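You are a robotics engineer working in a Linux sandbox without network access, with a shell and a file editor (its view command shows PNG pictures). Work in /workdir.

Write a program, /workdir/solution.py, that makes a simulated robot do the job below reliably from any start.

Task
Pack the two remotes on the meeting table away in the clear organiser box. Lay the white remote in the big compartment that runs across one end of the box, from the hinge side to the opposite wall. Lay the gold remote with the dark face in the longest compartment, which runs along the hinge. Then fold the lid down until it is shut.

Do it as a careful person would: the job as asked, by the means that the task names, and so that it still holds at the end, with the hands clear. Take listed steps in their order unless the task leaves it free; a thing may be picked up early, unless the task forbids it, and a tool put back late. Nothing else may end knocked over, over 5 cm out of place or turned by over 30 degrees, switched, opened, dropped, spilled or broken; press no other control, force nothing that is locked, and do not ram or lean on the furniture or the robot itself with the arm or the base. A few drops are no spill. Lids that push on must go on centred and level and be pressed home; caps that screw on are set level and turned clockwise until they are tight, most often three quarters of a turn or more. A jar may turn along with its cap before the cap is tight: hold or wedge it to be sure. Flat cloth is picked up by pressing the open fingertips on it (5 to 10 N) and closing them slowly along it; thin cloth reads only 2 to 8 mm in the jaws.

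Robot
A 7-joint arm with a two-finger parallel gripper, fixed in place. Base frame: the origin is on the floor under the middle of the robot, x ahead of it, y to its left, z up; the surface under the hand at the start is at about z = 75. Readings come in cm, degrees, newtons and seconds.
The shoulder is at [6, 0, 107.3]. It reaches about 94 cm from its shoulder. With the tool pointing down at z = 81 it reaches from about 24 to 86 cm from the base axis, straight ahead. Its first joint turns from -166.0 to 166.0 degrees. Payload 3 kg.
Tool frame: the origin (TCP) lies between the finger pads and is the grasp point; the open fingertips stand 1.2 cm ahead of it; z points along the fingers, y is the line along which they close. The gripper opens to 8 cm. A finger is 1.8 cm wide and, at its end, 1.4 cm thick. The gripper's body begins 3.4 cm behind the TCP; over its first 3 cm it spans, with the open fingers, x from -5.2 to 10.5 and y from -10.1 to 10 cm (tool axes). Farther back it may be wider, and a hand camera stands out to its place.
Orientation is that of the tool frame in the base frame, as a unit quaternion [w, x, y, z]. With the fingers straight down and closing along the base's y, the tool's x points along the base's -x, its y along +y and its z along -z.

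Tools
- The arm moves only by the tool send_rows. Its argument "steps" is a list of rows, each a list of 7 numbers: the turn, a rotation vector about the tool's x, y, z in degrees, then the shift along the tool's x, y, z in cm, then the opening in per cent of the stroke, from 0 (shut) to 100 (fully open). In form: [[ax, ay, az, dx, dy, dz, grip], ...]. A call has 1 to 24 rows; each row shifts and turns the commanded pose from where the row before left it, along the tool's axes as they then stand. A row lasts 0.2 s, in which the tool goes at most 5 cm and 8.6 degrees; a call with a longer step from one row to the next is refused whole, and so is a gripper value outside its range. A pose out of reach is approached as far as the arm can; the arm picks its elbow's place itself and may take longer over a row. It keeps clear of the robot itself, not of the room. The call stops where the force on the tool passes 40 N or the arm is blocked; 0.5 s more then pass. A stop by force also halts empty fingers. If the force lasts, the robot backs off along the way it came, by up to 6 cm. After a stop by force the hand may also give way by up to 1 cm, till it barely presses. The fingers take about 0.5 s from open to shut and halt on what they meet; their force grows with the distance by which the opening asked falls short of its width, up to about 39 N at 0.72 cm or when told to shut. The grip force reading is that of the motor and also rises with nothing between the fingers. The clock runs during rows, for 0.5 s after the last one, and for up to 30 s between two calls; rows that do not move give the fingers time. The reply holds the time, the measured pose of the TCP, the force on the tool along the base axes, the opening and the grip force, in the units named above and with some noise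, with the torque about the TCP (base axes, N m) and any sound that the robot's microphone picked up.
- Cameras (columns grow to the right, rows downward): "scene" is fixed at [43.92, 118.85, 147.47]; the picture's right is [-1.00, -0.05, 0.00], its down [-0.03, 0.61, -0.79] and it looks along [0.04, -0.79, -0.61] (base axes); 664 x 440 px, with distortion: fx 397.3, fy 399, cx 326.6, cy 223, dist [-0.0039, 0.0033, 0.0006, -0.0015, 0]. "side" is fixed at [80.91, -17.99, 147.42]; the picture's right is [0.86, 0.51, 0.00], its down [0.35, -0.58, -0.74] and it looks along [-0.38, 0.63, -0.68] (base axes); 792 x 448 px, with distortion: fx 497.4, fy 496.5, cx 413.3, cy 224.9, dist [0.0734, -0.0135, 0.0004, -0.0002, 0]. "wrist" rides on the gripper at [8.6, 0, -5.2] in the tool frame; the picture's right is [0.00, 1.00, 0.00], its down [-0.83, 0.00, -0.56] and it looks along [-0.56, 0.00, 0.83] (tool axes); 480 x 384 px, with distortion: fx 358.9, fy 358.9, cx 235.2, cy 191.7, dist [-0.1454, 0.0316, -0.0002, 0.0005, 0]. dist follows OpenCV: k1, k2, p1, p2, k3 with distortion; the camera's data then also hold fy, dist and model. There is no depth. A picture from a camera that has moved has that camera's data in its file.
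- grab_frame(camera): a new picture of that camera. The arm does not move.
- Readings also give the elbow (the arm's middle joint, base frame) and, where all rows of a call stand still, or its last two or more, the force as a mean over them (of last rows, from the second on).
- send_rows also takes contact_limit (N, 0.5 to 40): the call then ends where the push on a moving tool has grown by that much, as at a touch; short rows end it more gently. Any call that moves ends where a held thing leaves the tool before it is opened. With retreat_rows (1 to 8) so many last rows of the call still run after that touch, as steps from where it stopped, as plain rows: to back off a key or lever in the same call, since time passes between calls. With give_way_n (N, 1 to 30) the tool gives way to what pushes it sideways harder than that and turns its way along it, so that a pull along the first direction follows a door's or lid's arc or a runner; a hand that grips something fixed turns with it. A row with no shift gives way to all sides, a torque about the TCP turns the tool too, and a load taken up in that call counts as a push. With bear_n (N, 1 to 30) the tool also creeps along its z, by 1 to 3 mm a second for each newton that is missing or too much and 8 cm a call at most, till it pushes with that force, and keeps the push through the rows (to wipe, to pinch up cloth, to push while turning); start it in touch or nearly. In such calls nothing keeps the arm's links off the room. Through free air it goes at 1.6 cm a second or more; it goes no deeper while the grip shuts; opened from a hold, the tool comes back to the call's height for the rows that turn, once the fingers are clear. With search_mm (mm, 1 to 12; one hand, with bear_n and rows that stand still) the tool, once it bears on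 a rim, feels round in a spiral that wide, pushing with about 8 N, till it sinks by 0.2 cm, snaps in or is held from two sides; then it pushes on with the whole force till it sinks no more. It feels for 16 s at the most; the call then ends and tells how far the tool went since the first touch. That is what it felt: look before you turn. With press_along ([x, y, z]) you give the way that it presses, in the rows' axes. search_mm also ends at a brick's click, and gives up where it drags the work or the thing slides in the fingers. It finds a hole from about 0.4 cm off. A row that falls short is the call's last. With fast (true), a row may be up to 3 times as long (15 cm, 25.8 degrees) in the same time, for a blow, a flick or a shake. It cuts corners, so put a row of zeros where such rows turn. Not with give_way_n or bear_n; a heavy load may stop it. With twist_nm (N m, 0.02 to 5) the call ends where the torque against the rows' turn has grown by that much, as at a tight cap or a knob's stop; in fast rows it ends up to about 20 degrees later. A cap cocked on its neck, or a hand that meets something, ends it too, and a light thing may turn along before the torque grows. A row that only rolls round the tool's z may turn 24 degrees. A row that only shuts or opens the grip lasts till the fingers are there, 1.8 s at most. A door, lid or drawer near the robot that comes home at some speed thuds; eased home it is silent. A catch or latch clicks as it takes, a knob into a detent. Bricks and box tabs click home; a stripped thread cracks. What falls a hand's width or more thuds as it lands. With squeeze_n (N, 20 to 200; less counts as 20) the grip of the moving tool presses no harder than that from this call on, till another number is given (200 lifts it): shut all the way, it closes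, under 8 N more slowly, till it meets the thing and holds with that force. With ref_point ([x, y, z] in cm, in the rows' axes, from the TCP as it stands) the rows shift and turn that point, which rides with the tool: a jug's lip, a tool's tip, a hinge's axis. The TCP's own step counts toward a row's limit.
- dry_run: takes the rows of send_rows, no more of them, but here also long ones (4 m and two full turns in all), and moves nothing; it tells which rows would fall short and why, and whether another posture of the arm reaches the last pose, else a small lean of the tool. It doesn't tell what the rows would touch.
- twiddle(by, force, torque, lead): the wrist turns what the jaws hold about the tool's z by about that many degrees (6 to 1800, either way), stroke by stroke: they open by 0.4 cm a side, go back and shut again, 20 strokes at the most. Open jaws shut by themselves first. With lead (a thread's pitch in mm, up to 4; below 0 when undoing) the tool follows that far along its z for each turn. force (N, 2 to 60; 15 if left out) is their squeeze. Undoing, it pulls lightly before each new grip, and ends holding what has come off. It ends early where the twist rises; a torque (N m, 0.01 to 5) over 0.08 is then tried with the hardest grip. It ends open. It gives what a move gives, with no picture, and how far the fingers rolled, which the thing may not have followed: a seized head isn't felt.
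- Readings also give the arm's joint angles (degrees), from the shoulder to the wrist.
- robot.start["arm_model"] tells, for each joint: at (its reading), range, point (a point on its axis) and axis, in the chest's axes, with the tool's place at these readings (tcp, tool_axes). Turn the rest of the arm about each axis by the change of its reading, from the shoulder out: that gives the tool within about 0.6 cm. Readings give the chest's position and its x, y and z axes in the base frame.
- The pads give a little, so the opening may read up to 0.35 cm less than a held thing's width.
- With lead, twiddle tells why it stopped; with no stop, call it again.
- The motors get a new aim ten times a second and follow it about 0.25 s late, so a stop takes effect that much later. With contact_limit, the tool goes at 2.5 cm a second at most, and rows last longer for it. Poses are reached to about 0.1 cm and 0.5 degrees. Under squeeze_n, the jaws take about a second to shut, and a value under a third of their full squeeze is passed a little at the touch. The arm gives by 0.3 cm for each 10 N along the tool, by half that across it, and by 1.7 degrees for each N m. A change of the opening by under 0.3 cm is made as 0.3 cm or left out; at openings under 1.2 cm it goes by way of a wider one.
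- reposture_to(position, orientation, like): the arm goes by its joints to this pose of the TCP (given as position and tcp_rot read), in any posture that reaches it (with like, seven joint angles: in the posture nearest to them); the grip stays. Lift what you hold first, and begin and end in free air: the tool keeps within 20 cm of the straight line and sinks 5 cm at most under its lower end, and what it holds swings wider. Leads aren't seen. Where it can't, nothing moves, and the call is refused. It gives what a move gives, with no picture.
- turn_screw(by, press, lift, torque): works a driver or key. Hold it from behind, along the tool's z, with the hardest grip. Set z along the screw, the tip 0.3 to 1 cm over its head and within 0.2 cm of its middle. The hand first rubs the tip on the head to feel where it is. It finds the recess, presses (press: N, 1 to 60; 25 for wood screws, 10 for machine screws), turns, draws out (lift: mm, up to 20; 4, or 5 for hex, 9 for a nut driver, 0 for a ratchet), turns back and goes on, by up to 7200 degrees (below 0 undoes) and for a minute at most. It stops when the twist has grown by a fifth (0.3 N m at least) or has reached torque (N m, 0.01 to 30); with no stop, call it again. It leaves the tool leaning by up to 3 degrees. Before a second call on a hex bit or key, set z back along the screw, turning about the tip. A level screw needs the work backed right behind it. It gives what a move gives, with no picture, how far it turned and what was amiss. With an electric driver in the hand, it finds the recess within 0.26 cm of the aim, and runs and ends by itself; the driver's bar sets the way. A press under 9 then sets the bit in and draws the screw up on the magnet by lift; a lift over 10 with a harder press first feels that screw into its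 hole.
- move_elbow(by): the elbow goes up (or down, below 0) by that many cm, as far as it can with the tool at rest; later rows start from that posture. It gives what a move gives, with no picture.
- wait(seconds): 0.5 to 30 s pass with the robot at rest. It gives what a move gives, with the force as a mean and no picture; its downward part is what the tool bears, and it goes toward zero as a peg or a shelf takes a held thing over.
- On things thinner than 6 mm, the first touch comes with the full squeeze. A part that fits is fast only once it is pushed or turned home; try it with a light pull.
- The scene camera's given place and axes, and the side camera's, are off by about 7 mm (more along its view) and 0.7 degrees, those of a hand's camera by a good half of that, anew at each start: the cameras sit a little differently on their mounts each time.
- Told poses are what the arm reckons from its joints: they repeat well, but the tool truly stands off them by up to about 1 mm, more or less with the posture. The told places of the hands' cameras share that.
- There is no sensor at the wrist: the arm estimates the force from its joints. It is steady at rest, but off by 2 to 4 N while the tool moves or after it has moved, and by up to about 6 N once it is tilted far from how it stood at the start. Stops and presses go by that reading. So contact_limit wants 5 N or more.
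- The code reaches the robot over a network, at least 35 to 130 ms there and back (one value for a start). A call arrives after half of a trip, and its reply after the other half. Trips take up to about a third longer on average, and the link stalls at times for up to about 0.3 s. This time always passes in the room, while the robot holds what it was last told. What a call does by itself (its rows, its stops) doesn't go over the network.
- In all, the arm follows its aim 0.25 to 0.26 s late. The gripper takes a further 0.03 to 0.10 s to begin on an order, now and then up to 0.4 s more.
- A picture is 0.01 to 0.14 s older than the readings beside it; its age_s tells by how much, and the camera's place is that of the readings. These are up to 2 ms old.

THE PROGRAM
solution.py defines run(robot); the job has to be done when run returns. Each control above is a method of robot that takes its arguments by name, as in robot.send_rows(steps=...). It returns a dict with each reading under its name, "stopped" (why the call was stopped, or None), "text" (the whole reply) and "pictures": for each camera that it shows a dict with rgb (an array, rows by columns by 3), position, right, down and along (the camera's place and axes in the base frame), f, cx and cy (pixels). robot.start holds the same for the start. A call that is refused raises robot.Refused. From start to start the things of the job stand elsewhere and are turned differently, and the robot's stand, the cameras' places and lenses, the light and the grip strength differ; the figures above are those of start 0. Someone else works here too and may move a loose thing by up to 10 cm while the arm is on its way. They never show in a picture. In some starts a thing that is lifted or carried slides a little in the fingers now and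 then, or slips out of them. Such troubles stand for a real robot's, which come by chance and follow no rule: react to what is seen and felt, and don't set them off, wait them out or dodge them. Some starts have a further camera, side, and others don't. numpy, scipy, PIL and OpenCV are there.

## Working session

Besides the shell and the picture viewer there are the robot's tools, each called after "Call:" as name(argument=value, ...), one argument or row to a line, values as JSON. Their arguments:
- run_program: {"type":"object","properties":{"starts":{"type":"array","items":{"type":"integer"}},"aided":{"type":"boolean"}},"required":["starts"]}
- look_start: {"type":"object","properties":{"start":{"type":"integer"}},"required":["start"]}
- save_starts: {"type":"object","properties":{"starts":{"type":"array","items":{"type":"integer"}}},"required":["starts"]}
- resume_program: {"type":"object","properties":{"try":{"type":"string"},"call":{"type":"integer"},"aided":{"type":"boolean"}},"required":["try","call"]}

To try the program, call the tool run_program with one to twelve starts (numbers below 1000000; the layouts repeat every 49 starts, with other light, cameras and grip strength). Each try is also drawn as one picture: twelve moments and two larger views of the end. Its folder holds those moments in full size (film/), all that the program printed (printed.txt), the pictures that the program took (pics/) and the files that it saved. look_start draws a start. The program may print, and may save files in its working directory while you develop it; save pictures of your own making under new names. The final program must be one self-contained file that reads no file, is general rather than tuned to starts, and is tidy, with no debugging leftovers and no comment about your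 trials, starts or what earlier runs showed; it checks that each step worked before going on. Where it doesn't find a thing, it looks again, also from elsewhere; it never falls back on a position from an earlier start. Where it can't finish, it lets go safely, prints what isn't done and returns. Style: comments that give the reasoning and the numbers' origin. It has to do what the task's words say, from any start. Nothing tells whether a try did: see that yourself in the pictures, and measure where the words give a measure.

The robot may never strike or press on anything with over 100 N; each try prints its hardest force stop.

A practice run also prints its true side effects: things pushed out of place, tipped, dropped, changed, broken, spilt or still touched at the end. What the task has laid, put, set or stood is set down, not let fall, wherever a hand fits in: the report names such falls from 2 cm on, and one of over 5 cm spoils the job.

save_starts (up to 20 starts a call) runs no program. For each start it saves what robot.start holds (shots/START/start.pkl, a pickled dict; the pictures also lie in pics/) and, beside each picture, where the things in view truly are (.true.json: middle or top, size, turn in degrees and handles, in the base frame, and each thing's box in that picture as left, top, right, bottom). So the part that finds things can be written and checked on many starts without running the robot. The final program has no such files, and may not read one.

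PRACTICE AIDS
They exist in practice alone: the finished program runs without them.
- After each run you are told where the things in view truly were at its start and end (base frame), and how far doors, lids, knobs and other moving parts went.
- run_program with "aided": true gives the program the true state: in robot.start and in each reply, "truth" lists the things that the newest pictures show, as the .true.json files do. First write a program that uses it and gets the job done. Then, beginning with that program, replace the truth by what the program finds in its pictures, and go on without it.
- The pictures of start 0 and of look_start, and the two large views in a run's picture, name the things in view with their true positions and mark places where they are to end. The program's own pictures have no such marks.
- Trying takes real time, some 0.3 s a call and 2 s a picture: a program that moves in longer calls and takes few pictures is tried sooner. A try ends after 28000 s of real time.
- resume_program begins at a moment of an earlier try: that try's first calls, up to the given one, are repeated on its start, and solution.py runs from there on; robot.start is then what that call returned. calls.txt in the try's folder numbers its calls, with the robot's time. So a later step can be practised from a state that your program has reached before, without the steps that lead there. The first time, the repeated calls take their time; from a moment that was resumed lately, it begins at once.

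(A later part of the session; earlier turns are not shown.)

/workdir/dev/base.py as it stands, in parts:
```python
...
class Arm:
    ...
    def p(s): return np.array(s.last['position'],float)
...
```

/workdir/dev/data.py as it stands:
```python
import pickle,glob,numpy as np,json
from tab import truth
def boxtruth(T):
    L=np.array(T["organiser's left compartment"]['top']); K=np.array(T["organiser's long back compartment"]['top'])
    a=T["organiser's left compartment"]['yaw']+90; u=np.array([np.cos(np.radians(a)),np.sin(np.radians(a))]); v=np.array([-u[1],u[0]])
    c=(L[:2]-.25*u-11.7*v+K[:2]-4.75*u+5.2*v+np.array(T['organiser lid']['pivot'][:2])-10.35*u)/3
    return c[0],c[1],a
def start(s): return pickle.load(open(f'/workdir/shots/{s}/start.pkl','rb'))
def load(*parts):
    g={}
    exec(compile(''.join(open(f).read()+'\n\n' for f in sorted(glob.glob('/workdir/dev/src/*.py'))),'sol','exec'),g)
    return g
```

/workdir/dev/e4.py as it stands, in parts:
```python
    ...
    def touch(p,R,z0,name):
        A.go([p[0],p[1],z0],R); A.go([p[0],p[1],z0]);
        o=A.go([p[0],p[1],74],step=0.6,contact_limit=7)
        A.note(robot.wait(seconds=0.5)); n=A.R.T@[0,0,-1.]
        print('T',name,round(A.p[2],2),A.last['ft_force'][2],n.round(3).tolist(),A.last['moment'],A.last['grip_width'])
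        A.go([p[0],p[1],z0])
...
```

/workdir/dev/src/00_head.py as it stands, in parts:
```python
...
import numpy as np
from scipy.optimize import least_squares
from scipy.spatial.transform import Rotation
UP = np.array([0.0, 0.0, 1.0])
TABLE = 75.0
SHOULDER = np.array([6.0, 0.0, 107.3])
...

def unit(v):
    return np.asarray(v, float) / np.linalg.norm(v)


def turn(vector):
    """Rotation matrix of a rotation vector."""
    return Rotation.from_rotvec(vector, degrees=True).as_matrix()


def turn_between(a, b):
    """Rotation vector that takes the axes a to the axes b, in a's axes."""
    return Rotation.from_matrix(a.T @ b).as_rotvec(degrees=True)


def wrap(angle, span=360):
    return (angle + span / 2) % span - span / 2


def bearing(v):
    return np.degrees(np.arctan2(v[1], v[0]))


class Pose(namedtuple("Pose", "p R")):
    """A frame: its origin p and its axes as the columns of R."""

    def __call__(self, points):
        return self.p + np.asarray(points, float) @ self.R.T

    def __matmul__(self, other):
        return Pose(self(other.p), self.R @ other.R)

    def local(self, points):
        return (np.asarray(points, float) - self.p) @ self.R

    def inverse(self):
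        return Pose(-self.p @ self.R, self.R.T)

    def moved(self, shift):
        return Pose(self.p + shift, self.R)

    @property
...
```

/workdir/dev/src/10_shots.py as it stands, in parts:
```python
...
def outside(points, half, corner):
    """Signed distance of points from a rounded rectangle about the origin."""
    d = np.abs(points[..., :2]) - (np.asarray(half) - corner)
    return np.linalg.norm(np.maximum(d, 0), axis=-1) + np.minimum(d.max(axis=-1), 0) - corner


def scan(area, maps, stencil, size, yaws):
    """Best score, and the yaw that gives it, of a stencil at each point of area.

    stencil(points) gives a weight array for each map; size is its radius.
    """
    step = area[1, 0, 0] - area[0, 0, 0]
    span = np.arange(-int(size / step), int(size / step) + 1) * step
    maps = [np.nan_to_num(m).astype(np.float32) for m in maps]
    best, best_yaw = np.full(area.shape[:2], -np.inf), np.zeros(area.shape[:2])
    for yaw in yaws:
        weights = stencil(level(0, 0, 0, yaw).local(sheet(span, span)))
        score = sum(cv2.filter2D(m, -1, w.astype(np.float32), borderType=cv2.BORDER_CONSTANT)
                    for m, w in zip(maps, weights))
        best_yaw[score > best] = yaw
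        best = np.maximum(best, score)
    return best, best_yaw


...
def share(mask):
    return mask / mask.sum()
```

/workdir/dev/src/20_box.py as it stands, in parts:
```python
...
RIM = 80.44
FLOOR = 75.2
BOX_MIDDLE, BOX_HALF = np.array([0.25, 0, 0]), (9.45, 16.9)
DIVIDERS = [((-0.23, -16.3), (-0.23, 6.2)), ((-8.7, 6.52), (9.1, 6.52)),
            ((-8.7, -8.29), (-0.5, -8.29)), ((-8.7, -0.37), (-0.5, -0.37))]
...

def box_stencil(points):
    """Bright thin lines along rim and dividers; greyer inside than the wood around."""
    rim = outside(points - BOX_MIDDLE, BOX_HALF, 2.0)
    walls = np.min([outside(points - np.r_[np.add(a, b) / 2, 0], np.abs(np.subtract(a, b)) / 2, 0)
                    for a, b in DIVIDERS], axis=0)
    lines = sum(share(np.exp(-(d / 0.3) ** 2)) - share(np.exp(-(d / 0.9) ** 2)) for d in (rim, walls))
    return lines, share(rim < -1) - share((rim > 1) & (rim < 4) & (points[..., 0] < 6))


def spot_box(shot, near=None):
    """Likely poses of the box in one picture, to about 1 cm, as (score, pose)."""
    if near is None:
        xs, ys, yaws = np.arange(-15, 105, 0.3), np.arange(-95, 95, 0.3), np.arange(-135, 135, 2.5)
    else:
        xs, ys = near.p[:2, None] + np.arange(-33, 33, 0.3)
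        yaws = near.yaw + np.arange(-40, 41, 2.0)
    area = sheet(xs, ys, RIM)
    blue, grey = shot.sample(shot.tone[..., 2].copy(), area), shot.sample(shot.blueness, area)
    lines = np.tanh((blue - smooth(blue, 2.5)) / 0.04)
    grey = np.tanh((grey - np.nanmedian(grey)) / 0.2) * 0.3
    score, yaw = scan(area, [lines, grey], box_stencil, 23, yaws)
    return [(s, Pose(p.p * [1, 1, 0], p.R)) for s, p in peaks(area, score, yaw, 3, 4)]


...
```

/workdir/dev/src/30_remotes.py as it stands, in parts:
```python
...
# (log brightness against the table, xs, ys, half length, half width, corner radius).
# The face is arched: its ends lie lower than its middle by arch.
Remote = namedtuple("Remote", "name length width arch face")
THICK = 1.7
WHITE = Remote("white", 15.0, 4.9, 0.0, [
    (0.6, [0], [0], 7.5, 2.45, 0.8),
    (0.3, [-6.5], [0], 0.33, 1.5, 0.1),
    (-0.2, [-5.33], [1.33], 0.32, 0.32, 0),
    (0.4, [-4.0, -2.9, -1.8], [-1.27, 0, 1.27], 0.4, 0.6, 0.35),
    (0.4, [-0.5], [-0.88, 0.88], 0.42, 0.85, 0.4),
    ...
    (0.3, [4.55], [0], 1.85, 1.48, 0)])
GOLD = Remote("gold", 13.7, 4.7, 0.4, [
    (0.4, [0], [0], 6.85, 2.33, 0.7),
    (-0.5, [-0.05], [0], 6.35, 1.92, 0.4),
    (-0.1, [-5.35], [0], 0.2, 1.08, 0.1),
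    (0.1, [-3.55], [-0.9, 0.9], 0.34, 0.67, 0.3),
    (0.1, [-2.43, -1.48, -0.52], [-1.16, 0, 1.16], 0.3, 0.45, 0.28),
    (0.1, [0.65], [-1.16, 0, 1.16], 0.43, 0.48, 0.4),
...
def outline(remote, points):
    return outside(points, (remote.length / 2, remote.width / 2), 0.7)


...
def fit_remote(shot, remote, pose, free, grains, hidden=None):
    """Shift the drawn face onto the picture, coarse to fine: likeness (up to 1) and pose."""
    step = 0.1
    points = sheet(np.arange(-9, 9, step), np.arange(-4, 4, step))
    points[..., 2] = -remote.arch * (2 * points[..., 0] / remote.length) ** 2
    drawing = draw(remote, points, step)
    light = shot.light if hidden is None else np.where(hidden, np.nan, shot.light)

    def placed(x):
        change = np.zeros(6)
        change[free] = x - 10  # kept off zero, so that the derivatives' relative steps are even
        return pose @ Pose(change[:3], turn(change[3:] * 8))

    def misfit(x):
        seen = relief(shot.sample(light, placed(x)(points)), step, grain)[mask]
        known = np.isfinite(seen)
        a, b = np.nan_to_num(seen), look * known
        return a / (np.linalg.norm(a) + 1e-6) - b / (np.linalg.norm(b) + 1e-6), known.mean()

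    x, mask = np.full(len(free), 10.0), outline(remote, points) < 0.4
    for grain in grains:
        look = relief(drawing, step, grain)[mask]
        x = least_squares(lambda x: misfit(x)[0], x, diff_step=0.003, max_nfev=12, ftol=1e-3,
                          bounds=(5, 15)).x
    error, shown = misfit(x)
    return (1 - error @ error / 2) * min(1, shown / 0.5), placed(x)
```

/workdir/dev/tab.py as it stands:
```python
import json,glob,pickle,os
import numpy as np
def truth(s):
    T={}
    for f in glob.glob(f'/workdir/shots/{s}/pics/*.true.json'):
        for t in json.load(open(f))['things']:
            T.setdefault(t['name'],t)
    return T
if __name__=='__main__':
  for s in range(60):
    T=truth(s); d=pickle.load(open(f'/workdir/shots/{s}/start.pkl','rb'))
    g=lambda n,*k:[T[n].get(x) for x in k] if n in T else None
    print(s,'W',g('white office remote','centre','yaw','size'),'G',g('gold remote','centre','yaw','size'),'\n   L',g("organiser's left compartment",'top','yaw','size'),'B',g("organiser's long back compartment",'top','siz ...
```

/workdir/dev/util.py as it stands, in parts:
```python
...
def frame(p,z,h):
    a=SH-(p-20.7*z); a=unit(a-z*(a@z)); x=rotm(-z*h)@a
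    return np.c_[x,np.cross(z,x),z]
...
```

```bash
cd /workdir/dev; python3 - <<'E'
s=open('src/30_remotes.py').read()
s=s.replace('''# The face is arched: its ends lie lower than its middle by arch.
Remote = namedtuple("Remote", "name length width arch face")''','''Remote = namedtuple("Remote", "name length width face")''')
s=s.replace('15.0, 4.9, 0.0, [','15.0, 4.9, [').replace('13.7, 4.7, 0.4, [','13.7, 4.7, [')
s=s.replace('''    points[..., 2] = -remote.arch * (2 * points[..., 0] / remote.length) ** 2
''','')
s=s.replace('[-5.35]','[-5.28]').replace('[-3.55]','[-3.41]').replace('[-2.43, -1.48, -0.52]','[-2.26, -1.31, -0.35]').replace('[0.65]','[0.82]').replace('[3.75]','[3.83]').replace('[-0.05], [0], 6.35','[0], [0], 6.35').replace('THICK = 1.7','THICK = 1.8')
open('src/30_remotes.py','w').write(s)
s=open('src/00_head.py').read()
s=s.replace('from scipy.optimize import least_squares','from scipy.optimize import differential_evolution, least_squares')
a=s.index('def unit'); 
s=s[:a]+'''def unit(v):
    return np.asarray(v, float) / np.linalg.norm(v, axis=-1, keepdims=True)


def turn(vector):
    """Rotation matrix of a rotation vector."""
    return Rotation.from_rotvec(vector, degrees=True).as_matrix()


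def tilted(yaw, pitch, roll):
    angles = np.stack(np.broadcast_arrays(yaw, pitch, roll), -1)
    return Rotation.from_euler("ZYX", angles, degrees=True).as_matrix()


def turn_between(a, b):
    """Rotation vector that takes the axes a to the axes b, in a's axes."""
    return Rotation.from_matrix(a.T @ b).as_rotvec(degrees=True)


def wrap(angle, span=360):
    return (angle + span / 2) % span - span / 2


def bearing(v):
    return np.degrees(np.arctan2(v[1], v[0]))


class Pose(namedtuple("Pose", "p R")):
    """A frame, or a stack of frames: the origin p and the axes as the columns of R."""

    def __call__(self, points):
        origin = self.p[:, None] if self.p.ndim > 1 else self.p
        return origin + np.asarray(points, float) @ np.swapaxes(self.R, -1, -2)

    def __matmul__(self, other):
        return Pose(self.p + (self.R @ other.p[..., None])[..., 0], self.R @ other.R)

    def local(self, points):
        return (np.asarray(points, float) - self.p) @ self.R

    def inverse(self):
        return Pose(-self.p @ self.R, self.R.T)

    def moved(self, shift):
        return Pose(self.p + shift, self.R)

    def apart(self, other):
        """Distance and angle to another frame."""
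        return np.linalg.norm(self.p - other.p), np.linalg.norm(turn_between(self.R, other.R))

    @property
    def yaw(self):
        return bearing(self.R[:, 0])


def stack(poses):
    return Pose(*map(np.array, zip(*poses)))


def level(x, y, z, yaw):
    return Pose(np.array([x, y, z], float), turn(yaw * UP))


def grid(*axes):
    return np.array(list(itertools.product(*axes)), float)
'''
open('src/00_head.py','w').write(s)
E
cat > src/40_room.py <<'E'
# ---------------------------------------------------------------- clearances

HINGE = np.array([10.35, 0, 80.3])
LID_LENGTH = 19.85
STANDING = 86.0  # the hinge's friction holds the lid only from about 85 to 88 degrees
DOWN = np.diag([1.0, -1.0, -1.0])  # tool pointing down, the camera towards +x
# Middle and half sizes of each remote's compartment, and the direction of its length.
BAYS = {"white": (np.array([0.25, 11.58, 0]), (9.25, 5.0), 0),
        "gold": (np.array([4.68, -5.1, 0]), (4.8, 11.5), 90)}


def lid_frame(box, angle):
    """On the hinge, x from the lid's front edge to the hinge, z out of its top."""
    return box @ Pose(HINGE, turn([0, angle, 0]))


def loop(x0, x1, y0, y1, z, step):
    """Points round a level rectangle."""
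    xs, ys = (np.linspace(a, b, int(np.ceil(abs(b - a) / step)) + 1) for a, b in ((x0, x1), (y0, y1)))
    return np.r_[grid(xs, [y0, y1], [z]), grid([x0, x1], ys[1:-1], [z]).reshape(-1, 3)]


# The gripper's housing, a box on it and the camera, as cuts across the tool's z:
# (x from, x to, half width, distance behind the TCP), measured in pictures and by touch.
HOUSING = np.concatenate([loop(x0, x1, -y, y, -back, 1.0) for x0, x1, y, back in [
    (-1.8, 1.8, 9.2, 3.4), (-1.3, 1.3, 10.05, 4.3), (-2.3, 2.3, 9.5, 4.6), (-2.2, 2.2, 10.1, 6),
    (-3.2, 3.2, 8.5, 7), (-2.2, 2.2, 10.1, 9), (-3.2, 3.2, 8, 11), (-5.2, -3, 1.8, 4.5),
    (-5.2, -3, 1.8, 9.3), (3, 6, 1.7, 5), (7.3, 7.3, 1.7, 3.7), (9.7, 9.7, 1.7, 5),
    (11.2, 11.2, 1.7, 7.3)]])


def finger_points(opening):
    """The fingers, 1.4 thick at the tips, widen outwards to 2.55 at their roots."""
    zs = np.arange(1.2, -3.4, -0.35)
    thick = np.interp(-zs, [-1.2, 0.3, 2.2], [1.4, 1.45, 2.55])
    edges = [grid([-0.9, 0.9], [opening / 2, opening / 2 + t], [z]) for z, t in zip(zs, thick)]
    finger = np.concatenate(edges + [loop(-0.9, 0.9, opening / 2, opening / 2 + 1.4, 1.2, 0.5)])
    return np.r_[finger, finger * [1, -1, 1]]


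def remote_points(remote):
    x, y = remote.length / 2, remote.width / 2
    return np.r_[loop(-x, x, -y, y, 0, 0.5), loop(-x, x, -y, y, -THICK, 0.5)]


def wrist(tool):
    """The wrist's middle, 20.7 behind the TCP and 8.8 aside towards the shoulder; and that way."""
    z = tool.R[..., 2]
    back = tool.p - 20.7 * z
    inward = SHOULDER - back
    inward = unit(inward - z * (inward * z).sum(axis=-1, keepdims=True))
    return back + 8.8 * inward, inward


def heading(tool):
    """The hand's roll on the wrist: 0 with the camera towards the robot."""
    inward, x = wrist(tool)[1], tool.R[..., 0]
    sine = (np.cross(x, inward) * tool.R[..., 2]).sum(axis=-1)
    return wrap(np.degrees(np.arctan2(sine, (x * inward).sum(axis=-1))) - 45) + 45


def aimed(p, z, roll):
    """The tool at p, pointing along z, with the given heading."""
    x = turn(-z * roll) @ wrist(Pose(p, np.c_[z, z, z]))[1]
    return Pose(p, np.c_[x, np.cross(z, x), z])


def overreach(tool):
    """Above 0 where the arm can't take a pose: its wrist gets 71.9 from the shoulder
    and its last joint allows headings from -119 to 209."""
    stretch = np.linalg.norm(wrist(tool)[0] - SHOULDER, axis=-1) - 71.3
    return np.maximum(stretch, (np.abs(heading(tool) - 45) - 155) / 5)


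def arm_points(tool):
    """Middles of balls of radius 5.5 that cover wrist and forearm, with the elbow up."""
    joint = wrist(tool)[0]
    way = unit(SHOULDER - joint)
    span = np.clip(np.linalg.norm(SHOULDER - joint, axis=-1, keepdims=True), 20, 72)
    cosine = (span ** 2 + 39.3 ** 2 - 32.7 ** 2) / (2 * span * 39.3)  # forearm and upper arm
    forearm = way * cosine + unit(UP - way * way[:, 2:]) * np.sqrt(np.maximum(1 - cosine ** 2, 0))
    hand = tool([[0, 0, -14], [0, -4, -14], [0, 0, -18], [0, 0, -22]])
    return np.concatenate([hand, joint[:, None] + forearm[:, None] * np.c_[[0, 5, 10, 16, 22]]], axis=1)


def prism(side, z, low, high):
    """Distance from a body that spans low to high in z and whose outline is side away."""
    up = np.maximum(z - high, low - z)
    return np.hypot(np.maximum(side, 0), np.maximum(up, 0)) + np.minimum(np.maximum(side, up), 0)


class Room:
    """What is known to stand on the table."""

    def __init__(self, box, lid):
        self.box, self.lid = box, lid
        self.remotes = {}

    def box_gap(self, points):
        q = self.box.local(points)
        side = np.minimum(np.abs(outside(q - BOX_MIDDLE, BOX_HALF, 2)) - 0.25, off_dividers(q) - 0.08)
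        return prism(side, q[..., 2], 0, RIM + 0.05)

    def lid_gap(self, points):
        """The lid is a tray; a hand touches its inside 0.9 behind the plane of its edge."""
        q = lid_frame(self.box, self.lid).local(points)
        side = outside(q - [-10.1, 0, 0], (9.75, 17.2), 2)
        latch = outside(q - [-20.4, 0, 0], (0.8, 2.2), 0)
        return np.min([prism(side, q[..., 2], 0.9, 1.45), prism(latch, q[..., 2], -2.2, 1),
                       prism(np.abs(side + 0.15) - 0.15, q[..., 2], 0, 1.45)], axis=0)

    def gap(self, points, but=None):
        gaps = [self.box_gap(points), self.lid_gap(points) - 0.2]  # a touch would topple the lid
        for remote in (WHITE, GOLD):
            if remote is not but and remote.name in self.remotes:
                q = self.remotes[remote.name].local(points)
                gaps.append(prism(outline(remote, q), q[..., 2], -THICK, 0))
        return np.min(gaps, axis=0)

    def clearance(self, tools, opening, remote=None, held=None):
        """Least gap of hand, arm and a held remote for each of a stack of tool poses."""
        hand = tools(np.r_[finger_points(opening), HOUSING])
        gaps = [self.gap(hand, remote), hand[..., 2] - TABLE, self.gap(arm_points(tools), remote) - 5.7]
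        if held is not None:
            load = tools(held(remote_points(remote)))
            gaps += [self.gap(load, remote), load[..., 2] - TABLE + 0.5]
        return np.concatenate(gaps, axis=1).min(axis=1)
E
python3 - <<'E'
s=open('/workdir/dev/src/20_box.py').read()
a=s.index('def box_stencil'); b=s.index('def spot_box')
s=s[:a]+'''def off_dividers(points):
    return np.min([outside(points[..., :2] - np.add(a, b) / 2, np.subtract(b, a) / 2, 0)
                   for a, b in DIVIDERS], axis=0)


def box_stencil(points):
    """Bright thin lines along rim and dividers; greyer inside than the wood around."""
    rim = outside(points - BOX_MIDDLE, BOX_HALF, 2)
    lines = sum(share(np.exp(-(d / 0.3) ** 2)) - share(np.exp(-(d / 0.9) ** 2))
                for d in (rim, off_dividers(points)))
    return lines, share(rim < -1) - share((rim > 1) & (rim < 4) & (points[..., 0] < 6))


'''+s[b:]
s=s.replace('(9.45, 16.9)','(9.45, 16.85)')
open('/workdir/dev/src/20_box.py','w').write(s)
s=open('/workdir/dev/src/10_shots.py').read()
a=s.index('    d = np.abs(points[..., :2])'); b=s.index('def scan')
s=s[:a]+'''    x, y = (np.abs(points[..., i]) - half[i] + corner for i in (0, 1))
    return beyond(x, y) - corner


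def beyond(x, y):
    """Signed distance from the corner x < 0, y < 0."""
    return np.sqrt(np.maximum(x, 0) ** 2 + np.maximum(y, 0) ** 2) + np.minimum(np.maximum(x, y), 0)


'''+s[b:]
open('/workdir/dev/src/10_shots.py','w').write(s)
s=open('/workdir/dev/src/40_room.py').read()
s=s.replace('''    up = np.maximum(z - high, low - z)
    return np.hypot(np.maximum(side, 0), np.maximum(up, 0)) + np.minimum(np.maximum(side, up), 0)
''','''    return beyond(side, np.maximum(z - high, low - z))
''')
open('/workdir/dev/src/40_room.py','w').write(s)
E
cat > src/50_plan.py <<'E'
# ---------------------------------------------------------------- plans

SAFE = 0.3  # least gap: the box is known to about 0.15, the tool to 0.1
RELEASE = 0.5  # how much wider than a remote the fingers open inside the box


def grip(along, pitch, roll, flip, bite):
    """The tool in a remote's frame, the fingertips reaching bite below its face."""
    R = tilted(0, pitch, roll) @ tilted(flip, 0, 0) @ DOWN
    tips = np.array([[0.9, 2.4, 1.2], [-0.9, 2.4, 1.2], [0.9, -2.4, 1.2], [-0.9, -2.4, 1.2]]) @ R.T
    return Pose(np.array([along - 0.6 * R[0, 2], 0, -bite - tips[:, 2].min()]), R)


def plan_laying(room, remote, held, way):
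    """The tool pose that lays a held remote lowest in its compartment, and that height.

    The fingers' roots barely fit between the walls, and the hand is too wide to stand
    upright beside the lid.  So the remote goes in aslant with its free end on the floor.
    """
    middle, half, direction = BAYS[remote.name]
    body = remote_points(remote)
    slack = np.roll(np.subtract(np.roll(half, direction // 90), (remote.length / 2 + 1.2, remote.width / 2)),
                    direction // 90)

    def poses(x):
        u, v, yaw, slope, roll, lift = x
        R = tilted(direction + way + yaw, slope, roll)
        z = FLOOR + 0.1 + lift - (body @ np.swapaxes(R, 1, 2))[..., 2].min(axis=1)
        return room.box @ Pose(middle + np.c_[u, v, z], R)

    def judge(x):
        laid = poses(x)
        tools = laid @ held.inverse()
        short = SAFE - np.minimum(room.clearance(tools, remote.width + RELEASE, remote),
                                  room.gap(laid(body), remote).min(axis=1) - 0.25)
        height = laid([[0, 0, -THICK / 2]])[:, 0, 2] - FLOOR - THICK / 2
        return height, np.maximum(short, overreach(tools) + 1), tools

    def cost(x):
        height, short, _ = judge(x)
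        return height + 2 * x[5] + 0.01 * np.abs(x[2]) + 0.01 * np.abs(x[4]) + 30 * np.maximum(short + 0.03, 0)

    bounds = [(-s, s) for s in slack] + [(-15, 15), (-36, 36), (-38, 38), (0, 1.5)]
    best = differential_evolution(cost, bounds, popsize=12, maxiter=90, tol=0.01, seed=0, polish=False,
                                  vectorized=True, updating="deferred").x
    height, short, tools = judge(best[:, None])
    return height[0], short[0], best, Pose(tools.p[0], tools.R[0])
E
cat > t10.py <<'E'
import time
from data import *
G=load(); globals().update(G)
room=Room(level(58.4,31,0,0),86)
np.set_printoptions(suppress=True,linewidth=200)
def job(c):
    rem,al,pi,fl,way=c; rem=G[rem]; t=time.time(); H=grip(al,pi,0,fl,1.4).inverse(); h,sh,x,tool=plan_laying(room,rem,H,way)
    return f'{rem.name} a {al} pitch {pi} flip {fl} way {way}: h {h:.2f} short {sh:.2f} {x.round(1)} tcp {room.box.local(tool.p).round(1)} z {tool.R[:,2].round(2)} head {heading(tool):.0f} {time.time()-t:.1f}s'
C=[('GOLD',-5.6,p,f,w) for p in(0,-15,-30,15) for f in (0,180) for w in(0,180)]+[('GOLD',a,0,0,0) for a in(-4.5,-3,0)]+[('WHITE',a,p,f,w) for a,p in((0,0),(-3,0),(-6,0),(-6,-15),(-6,-27)) for f in(0,180) for w in(0,180)]
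from multiprocessing import Pool
with Pool(2) as P:
    for o in P.imap(job,C): print(o)
E
export OMP_NUM_THREADS=1 OPENBLAS_NUM_THREADS=1; time python3 t10.py
```

```text
gold a -5.6 pitch 0 flip 0 way 0: h 1.42 short 0.26 [ -1.6  -2.1   8.    0.1 -30.6   0.2] tcp [  4.  -12.7  78.1] z [ 0.5   0.07 -0.86] head -106 1.2s
gold a -5.6 pitch 0 flip 0 way 180: h 3.81 short -0.03 [-1.5 -1.5 -4.9 24.2 30.8  0. ] tcp [ 3.7 -1.4 82.8] z [ 0.54  0.31 -0.78] head 52 1.2s
gold a -5.6 pitch 0 flip 180 way 0: h 3.75 short -0.03 [ -1.5   1.1   7.3  23.2 -31.8   0. ] tcp [ 4.  -9.2 82.6] z [ 0.57 -0.27 -0.78] head 61 1.2s
gold a -5.6 pitch 0 flip 180 way 180: h 4.03 short -0.04 [-0.4 -2.4  8.1 25.3 35.6  0. ] tcp [ 3.6 -2.4 83. ] z [ 0.53  0.43 -0.73] head -105 1.2s
gold a -5.6 pitch -15 flip 0 way 0: h 3.67 short -0.04 [ -1.3  -0.    6.1  21.6 -34.9   0. ] tcp [  4.  -10.4  82.6] z [ 0.55  0.01 -0.83] head -104 1.0s
gold a -5.6 pitch -15 flip 0 way 180: h 3.73 short -0.04 [-1.1  2.8 -1.2 22.5 34.1  0. ] tcp [ 3.7  3.  82.7] z [ 0.54  0.06 -0.84] head 34 1.0s
gold a -5.6 pitch -15 flip 180 way 0: h 3.69 short -0.03 [ -0.8   1.8   4.3  21.4 -37.1   0. ] tcp [ 4.3 -8.6 82.5] z [ 0.58  0.   -0.81] head 71 1.1s
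gold a -5.6 pitch -15 flip 180 way 180: h 4.16 short -0.03 [-1.7 -3.2 15.  30.1 23.4  0. ] tcp [ 1.7 -3.5 83.9] z [ 0.31  0.31 -0.9 ] head -105 1.2s
gold a -5.6 pitch -30 flip 0 way 0: h 3.71 short -0.03 [ -0.8  -1.   -0.6  21.5 -37.5   0. ] tcp [  3.8 -11.6  82.7] z [ 0.53  0.21 -0.82] head -91 1.1s
gold a -5.6 pitch -30 flip 0 way 180: h 3.70 short -0.03 [-1.1  0.3 -2.5 21.5 37.1  0. ] tcp [ 3.8  0.7 82.7] z [ 0.51 -0.23 -0.83] head 24 1.1s
gold a -5.6 pitch -30 flip 180 way 0: h 3.73 short -0.05 [ -0.6   1.3  -1.7  21.6 -38.    0. ] tcp [ 3.8 -9.2 82.7] z [ 0.54  0.2  -0.82] head 83 1.1s
gold a -5.6 pitch -30 flip 180 way 180: h 3.97 short -0.03 [-1.5  3.4 -9.3 24.1 38.   0. ] tcp [ 4.   3.6 83.2] z [ 0.5  -0.26 -0.83] head 195 1.2s
gold a -5.6 pitch 15 flip 0 way 0: h 2.18 short 0.49 [ -1.   -2.5   0.9 -17.   -2.9   0. ] tcp [  3.8 -12.8  77.5] z [ 0.05  0.03 -1.  ] head -107 1.1s
gold a -5.6 pitch 15 flip 0 way 180: h 3.89 short -0.03 [-1.3 -3.3 -6.3 22.6 30.2  0.2] tcp [ 3.9 -3.4 82.8] z [ 0.54  0.5  -0.67] head 78 1.2s
gold a -5.6 pitch 15 flip 180 way 0: h 3.74 short -0.04 [ -1.4  -1.7   7.7  23.8 -29.5   0. ] tcp [  3.9 -11.7  82.8] z [ 0.55 -0.51 -0.66] head 53 1.2s
gold a -5.6 pitch 15 flip 180 way 180: h 3.79 short -0.04 [-1.5 -1.7 -6.6 24.4 29.   0. ] tcp [ 3.8 -1.9 82.8] z [ 0.53  0.53 -0.66] head -103 0.9s
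gold a -4.5 pitch 0 flip 0 way 0: h 2.66 short 0.27 [ -1.2  -2.5   3.8 -12.4 -30.3   0.1] tcp [  3.9 -11.9  78.4] z [ 0.49  0.22 -0.84] head -105 1.1s
gold a -3 pitch 0 flip 0 way 0: h 1.97 short 0.23 [ -1.   -2.6  13.    5.2 -33.8   0.1] tcp [  4.5 -10.6  78.9] z [ 0.56  0.05 -0.83] head -106 1.2s
gold a 0 pitch 0 flip 0 way 0: h 4.39 short 0.17 [ -2.    0.4  -0.  -32.9 -23.    0. ] tcp [ 2.8 -4.6 81. ] z [ 0.39  0.5  -0.77] head -102 0.9s
white a 0 pitch 0 flip 0 way 0: h 2.82 short -0.03 [  0.4  -0.2 -13.4 -21.4   1.1   0. ] tcp [ 0.7 11.4 79.6] z [ 0.36 -0.07 -0.93] head 119 1.2s
white a 0 pitch 0 flip 0 way 180: h 2.82 short -0.03 [-0.   0.2 13.4 21.4  1.   0. ] tcp [ 0.3 11.8 79.6] z [ 0.36  0.07 -0.93] head -33 1.2s
white a 0 pitch 0 flip 180 way 0: h 2.81 short -0.03 [  0.5  -0.   13.5 -20.   -4.9   0. ] tcp [ 0.9 11.5 79.6] z [ 0.35 -0.   -0.94] head -34 1.2s
white a 0 pitch 0 flip 180 way 180: h 2.81 short -0.03 [  0.1  -0.2 -12.9  21.3  -1.1   0. ] tcp [ 0.4 11.4 79.6] z [ 0.36 -0.06 -0.93] head 119 1.1s
white a -3 pitch 0 flip 0 way 0: h 2.00 short -0.04 [-0.3 -0.2 -7.4 14.8  0.1  0. ] tcp [-3.  11.8 79.5] z [-0.25  0.04 -0.97] head 135 1.2s
white a -3 pitch 0 flip 0 way 180: h 1.98 short -0.03 [ 0.2 -0.2  6.9 14.6 -0.2  0. ] tcp [ 3.4 11.8 79.5] z [ 0.25  0.03 -0.97] head -35 1.2s
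white a -3 pitch 0 flip 180 way 0: h 1.99 short -0.04 [-0.4  0.2  7.2 14.7 -0.2  0. ] tcp [-3.1 11.4 79.5] z [-0.25 -0.04 -0.97] head -31 1.3s
white a -3 pitch 0 flip 180 way 180: h 3.02 short -0.03 [-0.5 -0.4  0.  23.5  0.   0. ] tcp [ 2.5 11.2 81. ] z [ 0.4   0.   -0.92] head 133 1.1s
white a -6 pitch 0 flip 0 way 0: h 1.59 short -0.03 [-0.4 -0.  -0.1 11.2 -1.2  0. ] tcp [-6.1 11.5 79.5] z [-0.19 -0.02 -0.98] head 140 1.2s
white a -6 pitch 0 flip 0 way 180: h 1.59 short -0.03 [-0.  -0.1  0.6 11.3  0.9  0. ] tcp [ 6.1 11.6 79.6] z [ 0.2  -0.01 -0.98] head -39 1.2s
white a -6 pitch 0 flip 180 way 0: h 1.56 short -0.03 [-0.1 -0.4 -5.7 11.1  0.7  0. ] tcp [-5.7 11.7 79.5] z [-0.19  0.03 -0.98] head -45 1.2s
white a -6 pitch 0 flip 180 way 180: h 2.69 short -0.03 [ 0.4  0.  -0.1 20.6 -0.2  0. ] tcp [ 6.3 11.6 81.6] z [ 0.35  0.   -0.94] head 137 1.2s
white a -6 pitch -15 flip 0 way 0: h 1.41 short -0.04 [-0.1  0.1  0.3 10.2 -0.1  0. ] tcp [-5.9 11.6 79.5] z [ 0.08 -0.   -1.  ] head 136 0.9s
white a -6 pitch -15 flip 0 way 180: h 3.01 short -0.03 [-0.5  0.3  0.9 23.4 -0.1  0. ] tcp [ 5.4 12.  82.4] z [ 0.15  0.   -0.99] head -38 0.7s
white a -6 pitch -15 flip 180 way 0: h 1.41 short -0.03 [-0.5  0.   0.1 10.1 -0.2  0. ] tcp [-6.3 11.6 79.5] z [ 0.09 -0.   -1.  ] head -44 1.0s
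white a -6 pitch -15 flip 180 way 180: h 4.12 short -0.02 [ 0.5 -0.3 -0.  33.8  0.   0. ] tcp [ 5.9 11.3 84.4] z [ 0.32 -0.   -0.95] head 138 1.1s
white a -6 pitch -27 flip 0 way 0: h 1.47 short -0.03 [ 0.1  0.  -0.1 10.6 -0.2  0. ] tcp [-5.8 11.6 79.7] z [ 0.28 -0.   -0.96] head 131 0.9s
white a -6 pitch -27 flip 0 way 180: h 4.24 short -0.03 [-0.5 -0.1 -0.5 35.   0.1  0. ] tcp [ 4.8 11.4 84.7] z [ 0.14 -0.   -0.99] head -39 0.5s
white a -6 pitch -27 flip 180 way 0: h 1.48 short -0.03 [ 0.1  0.   0.2 10.7 -0.   0. ] tcp [-5.8 11.6 79.7] z [ 0.28  0.   -0.96] head -49 1.0s
white a -6 pitch -27 flip 180 way 180: h 4.34 short 0.07 [-0.3  2.1  0.2 36.   0.2  0. ] tcp [ 4.9 13.7 84.9] z [ 0.16 -0.   -0.99] head 140 1.1s
real	0m22.295s
user	0m34.698s
sys	0m8.052s
```

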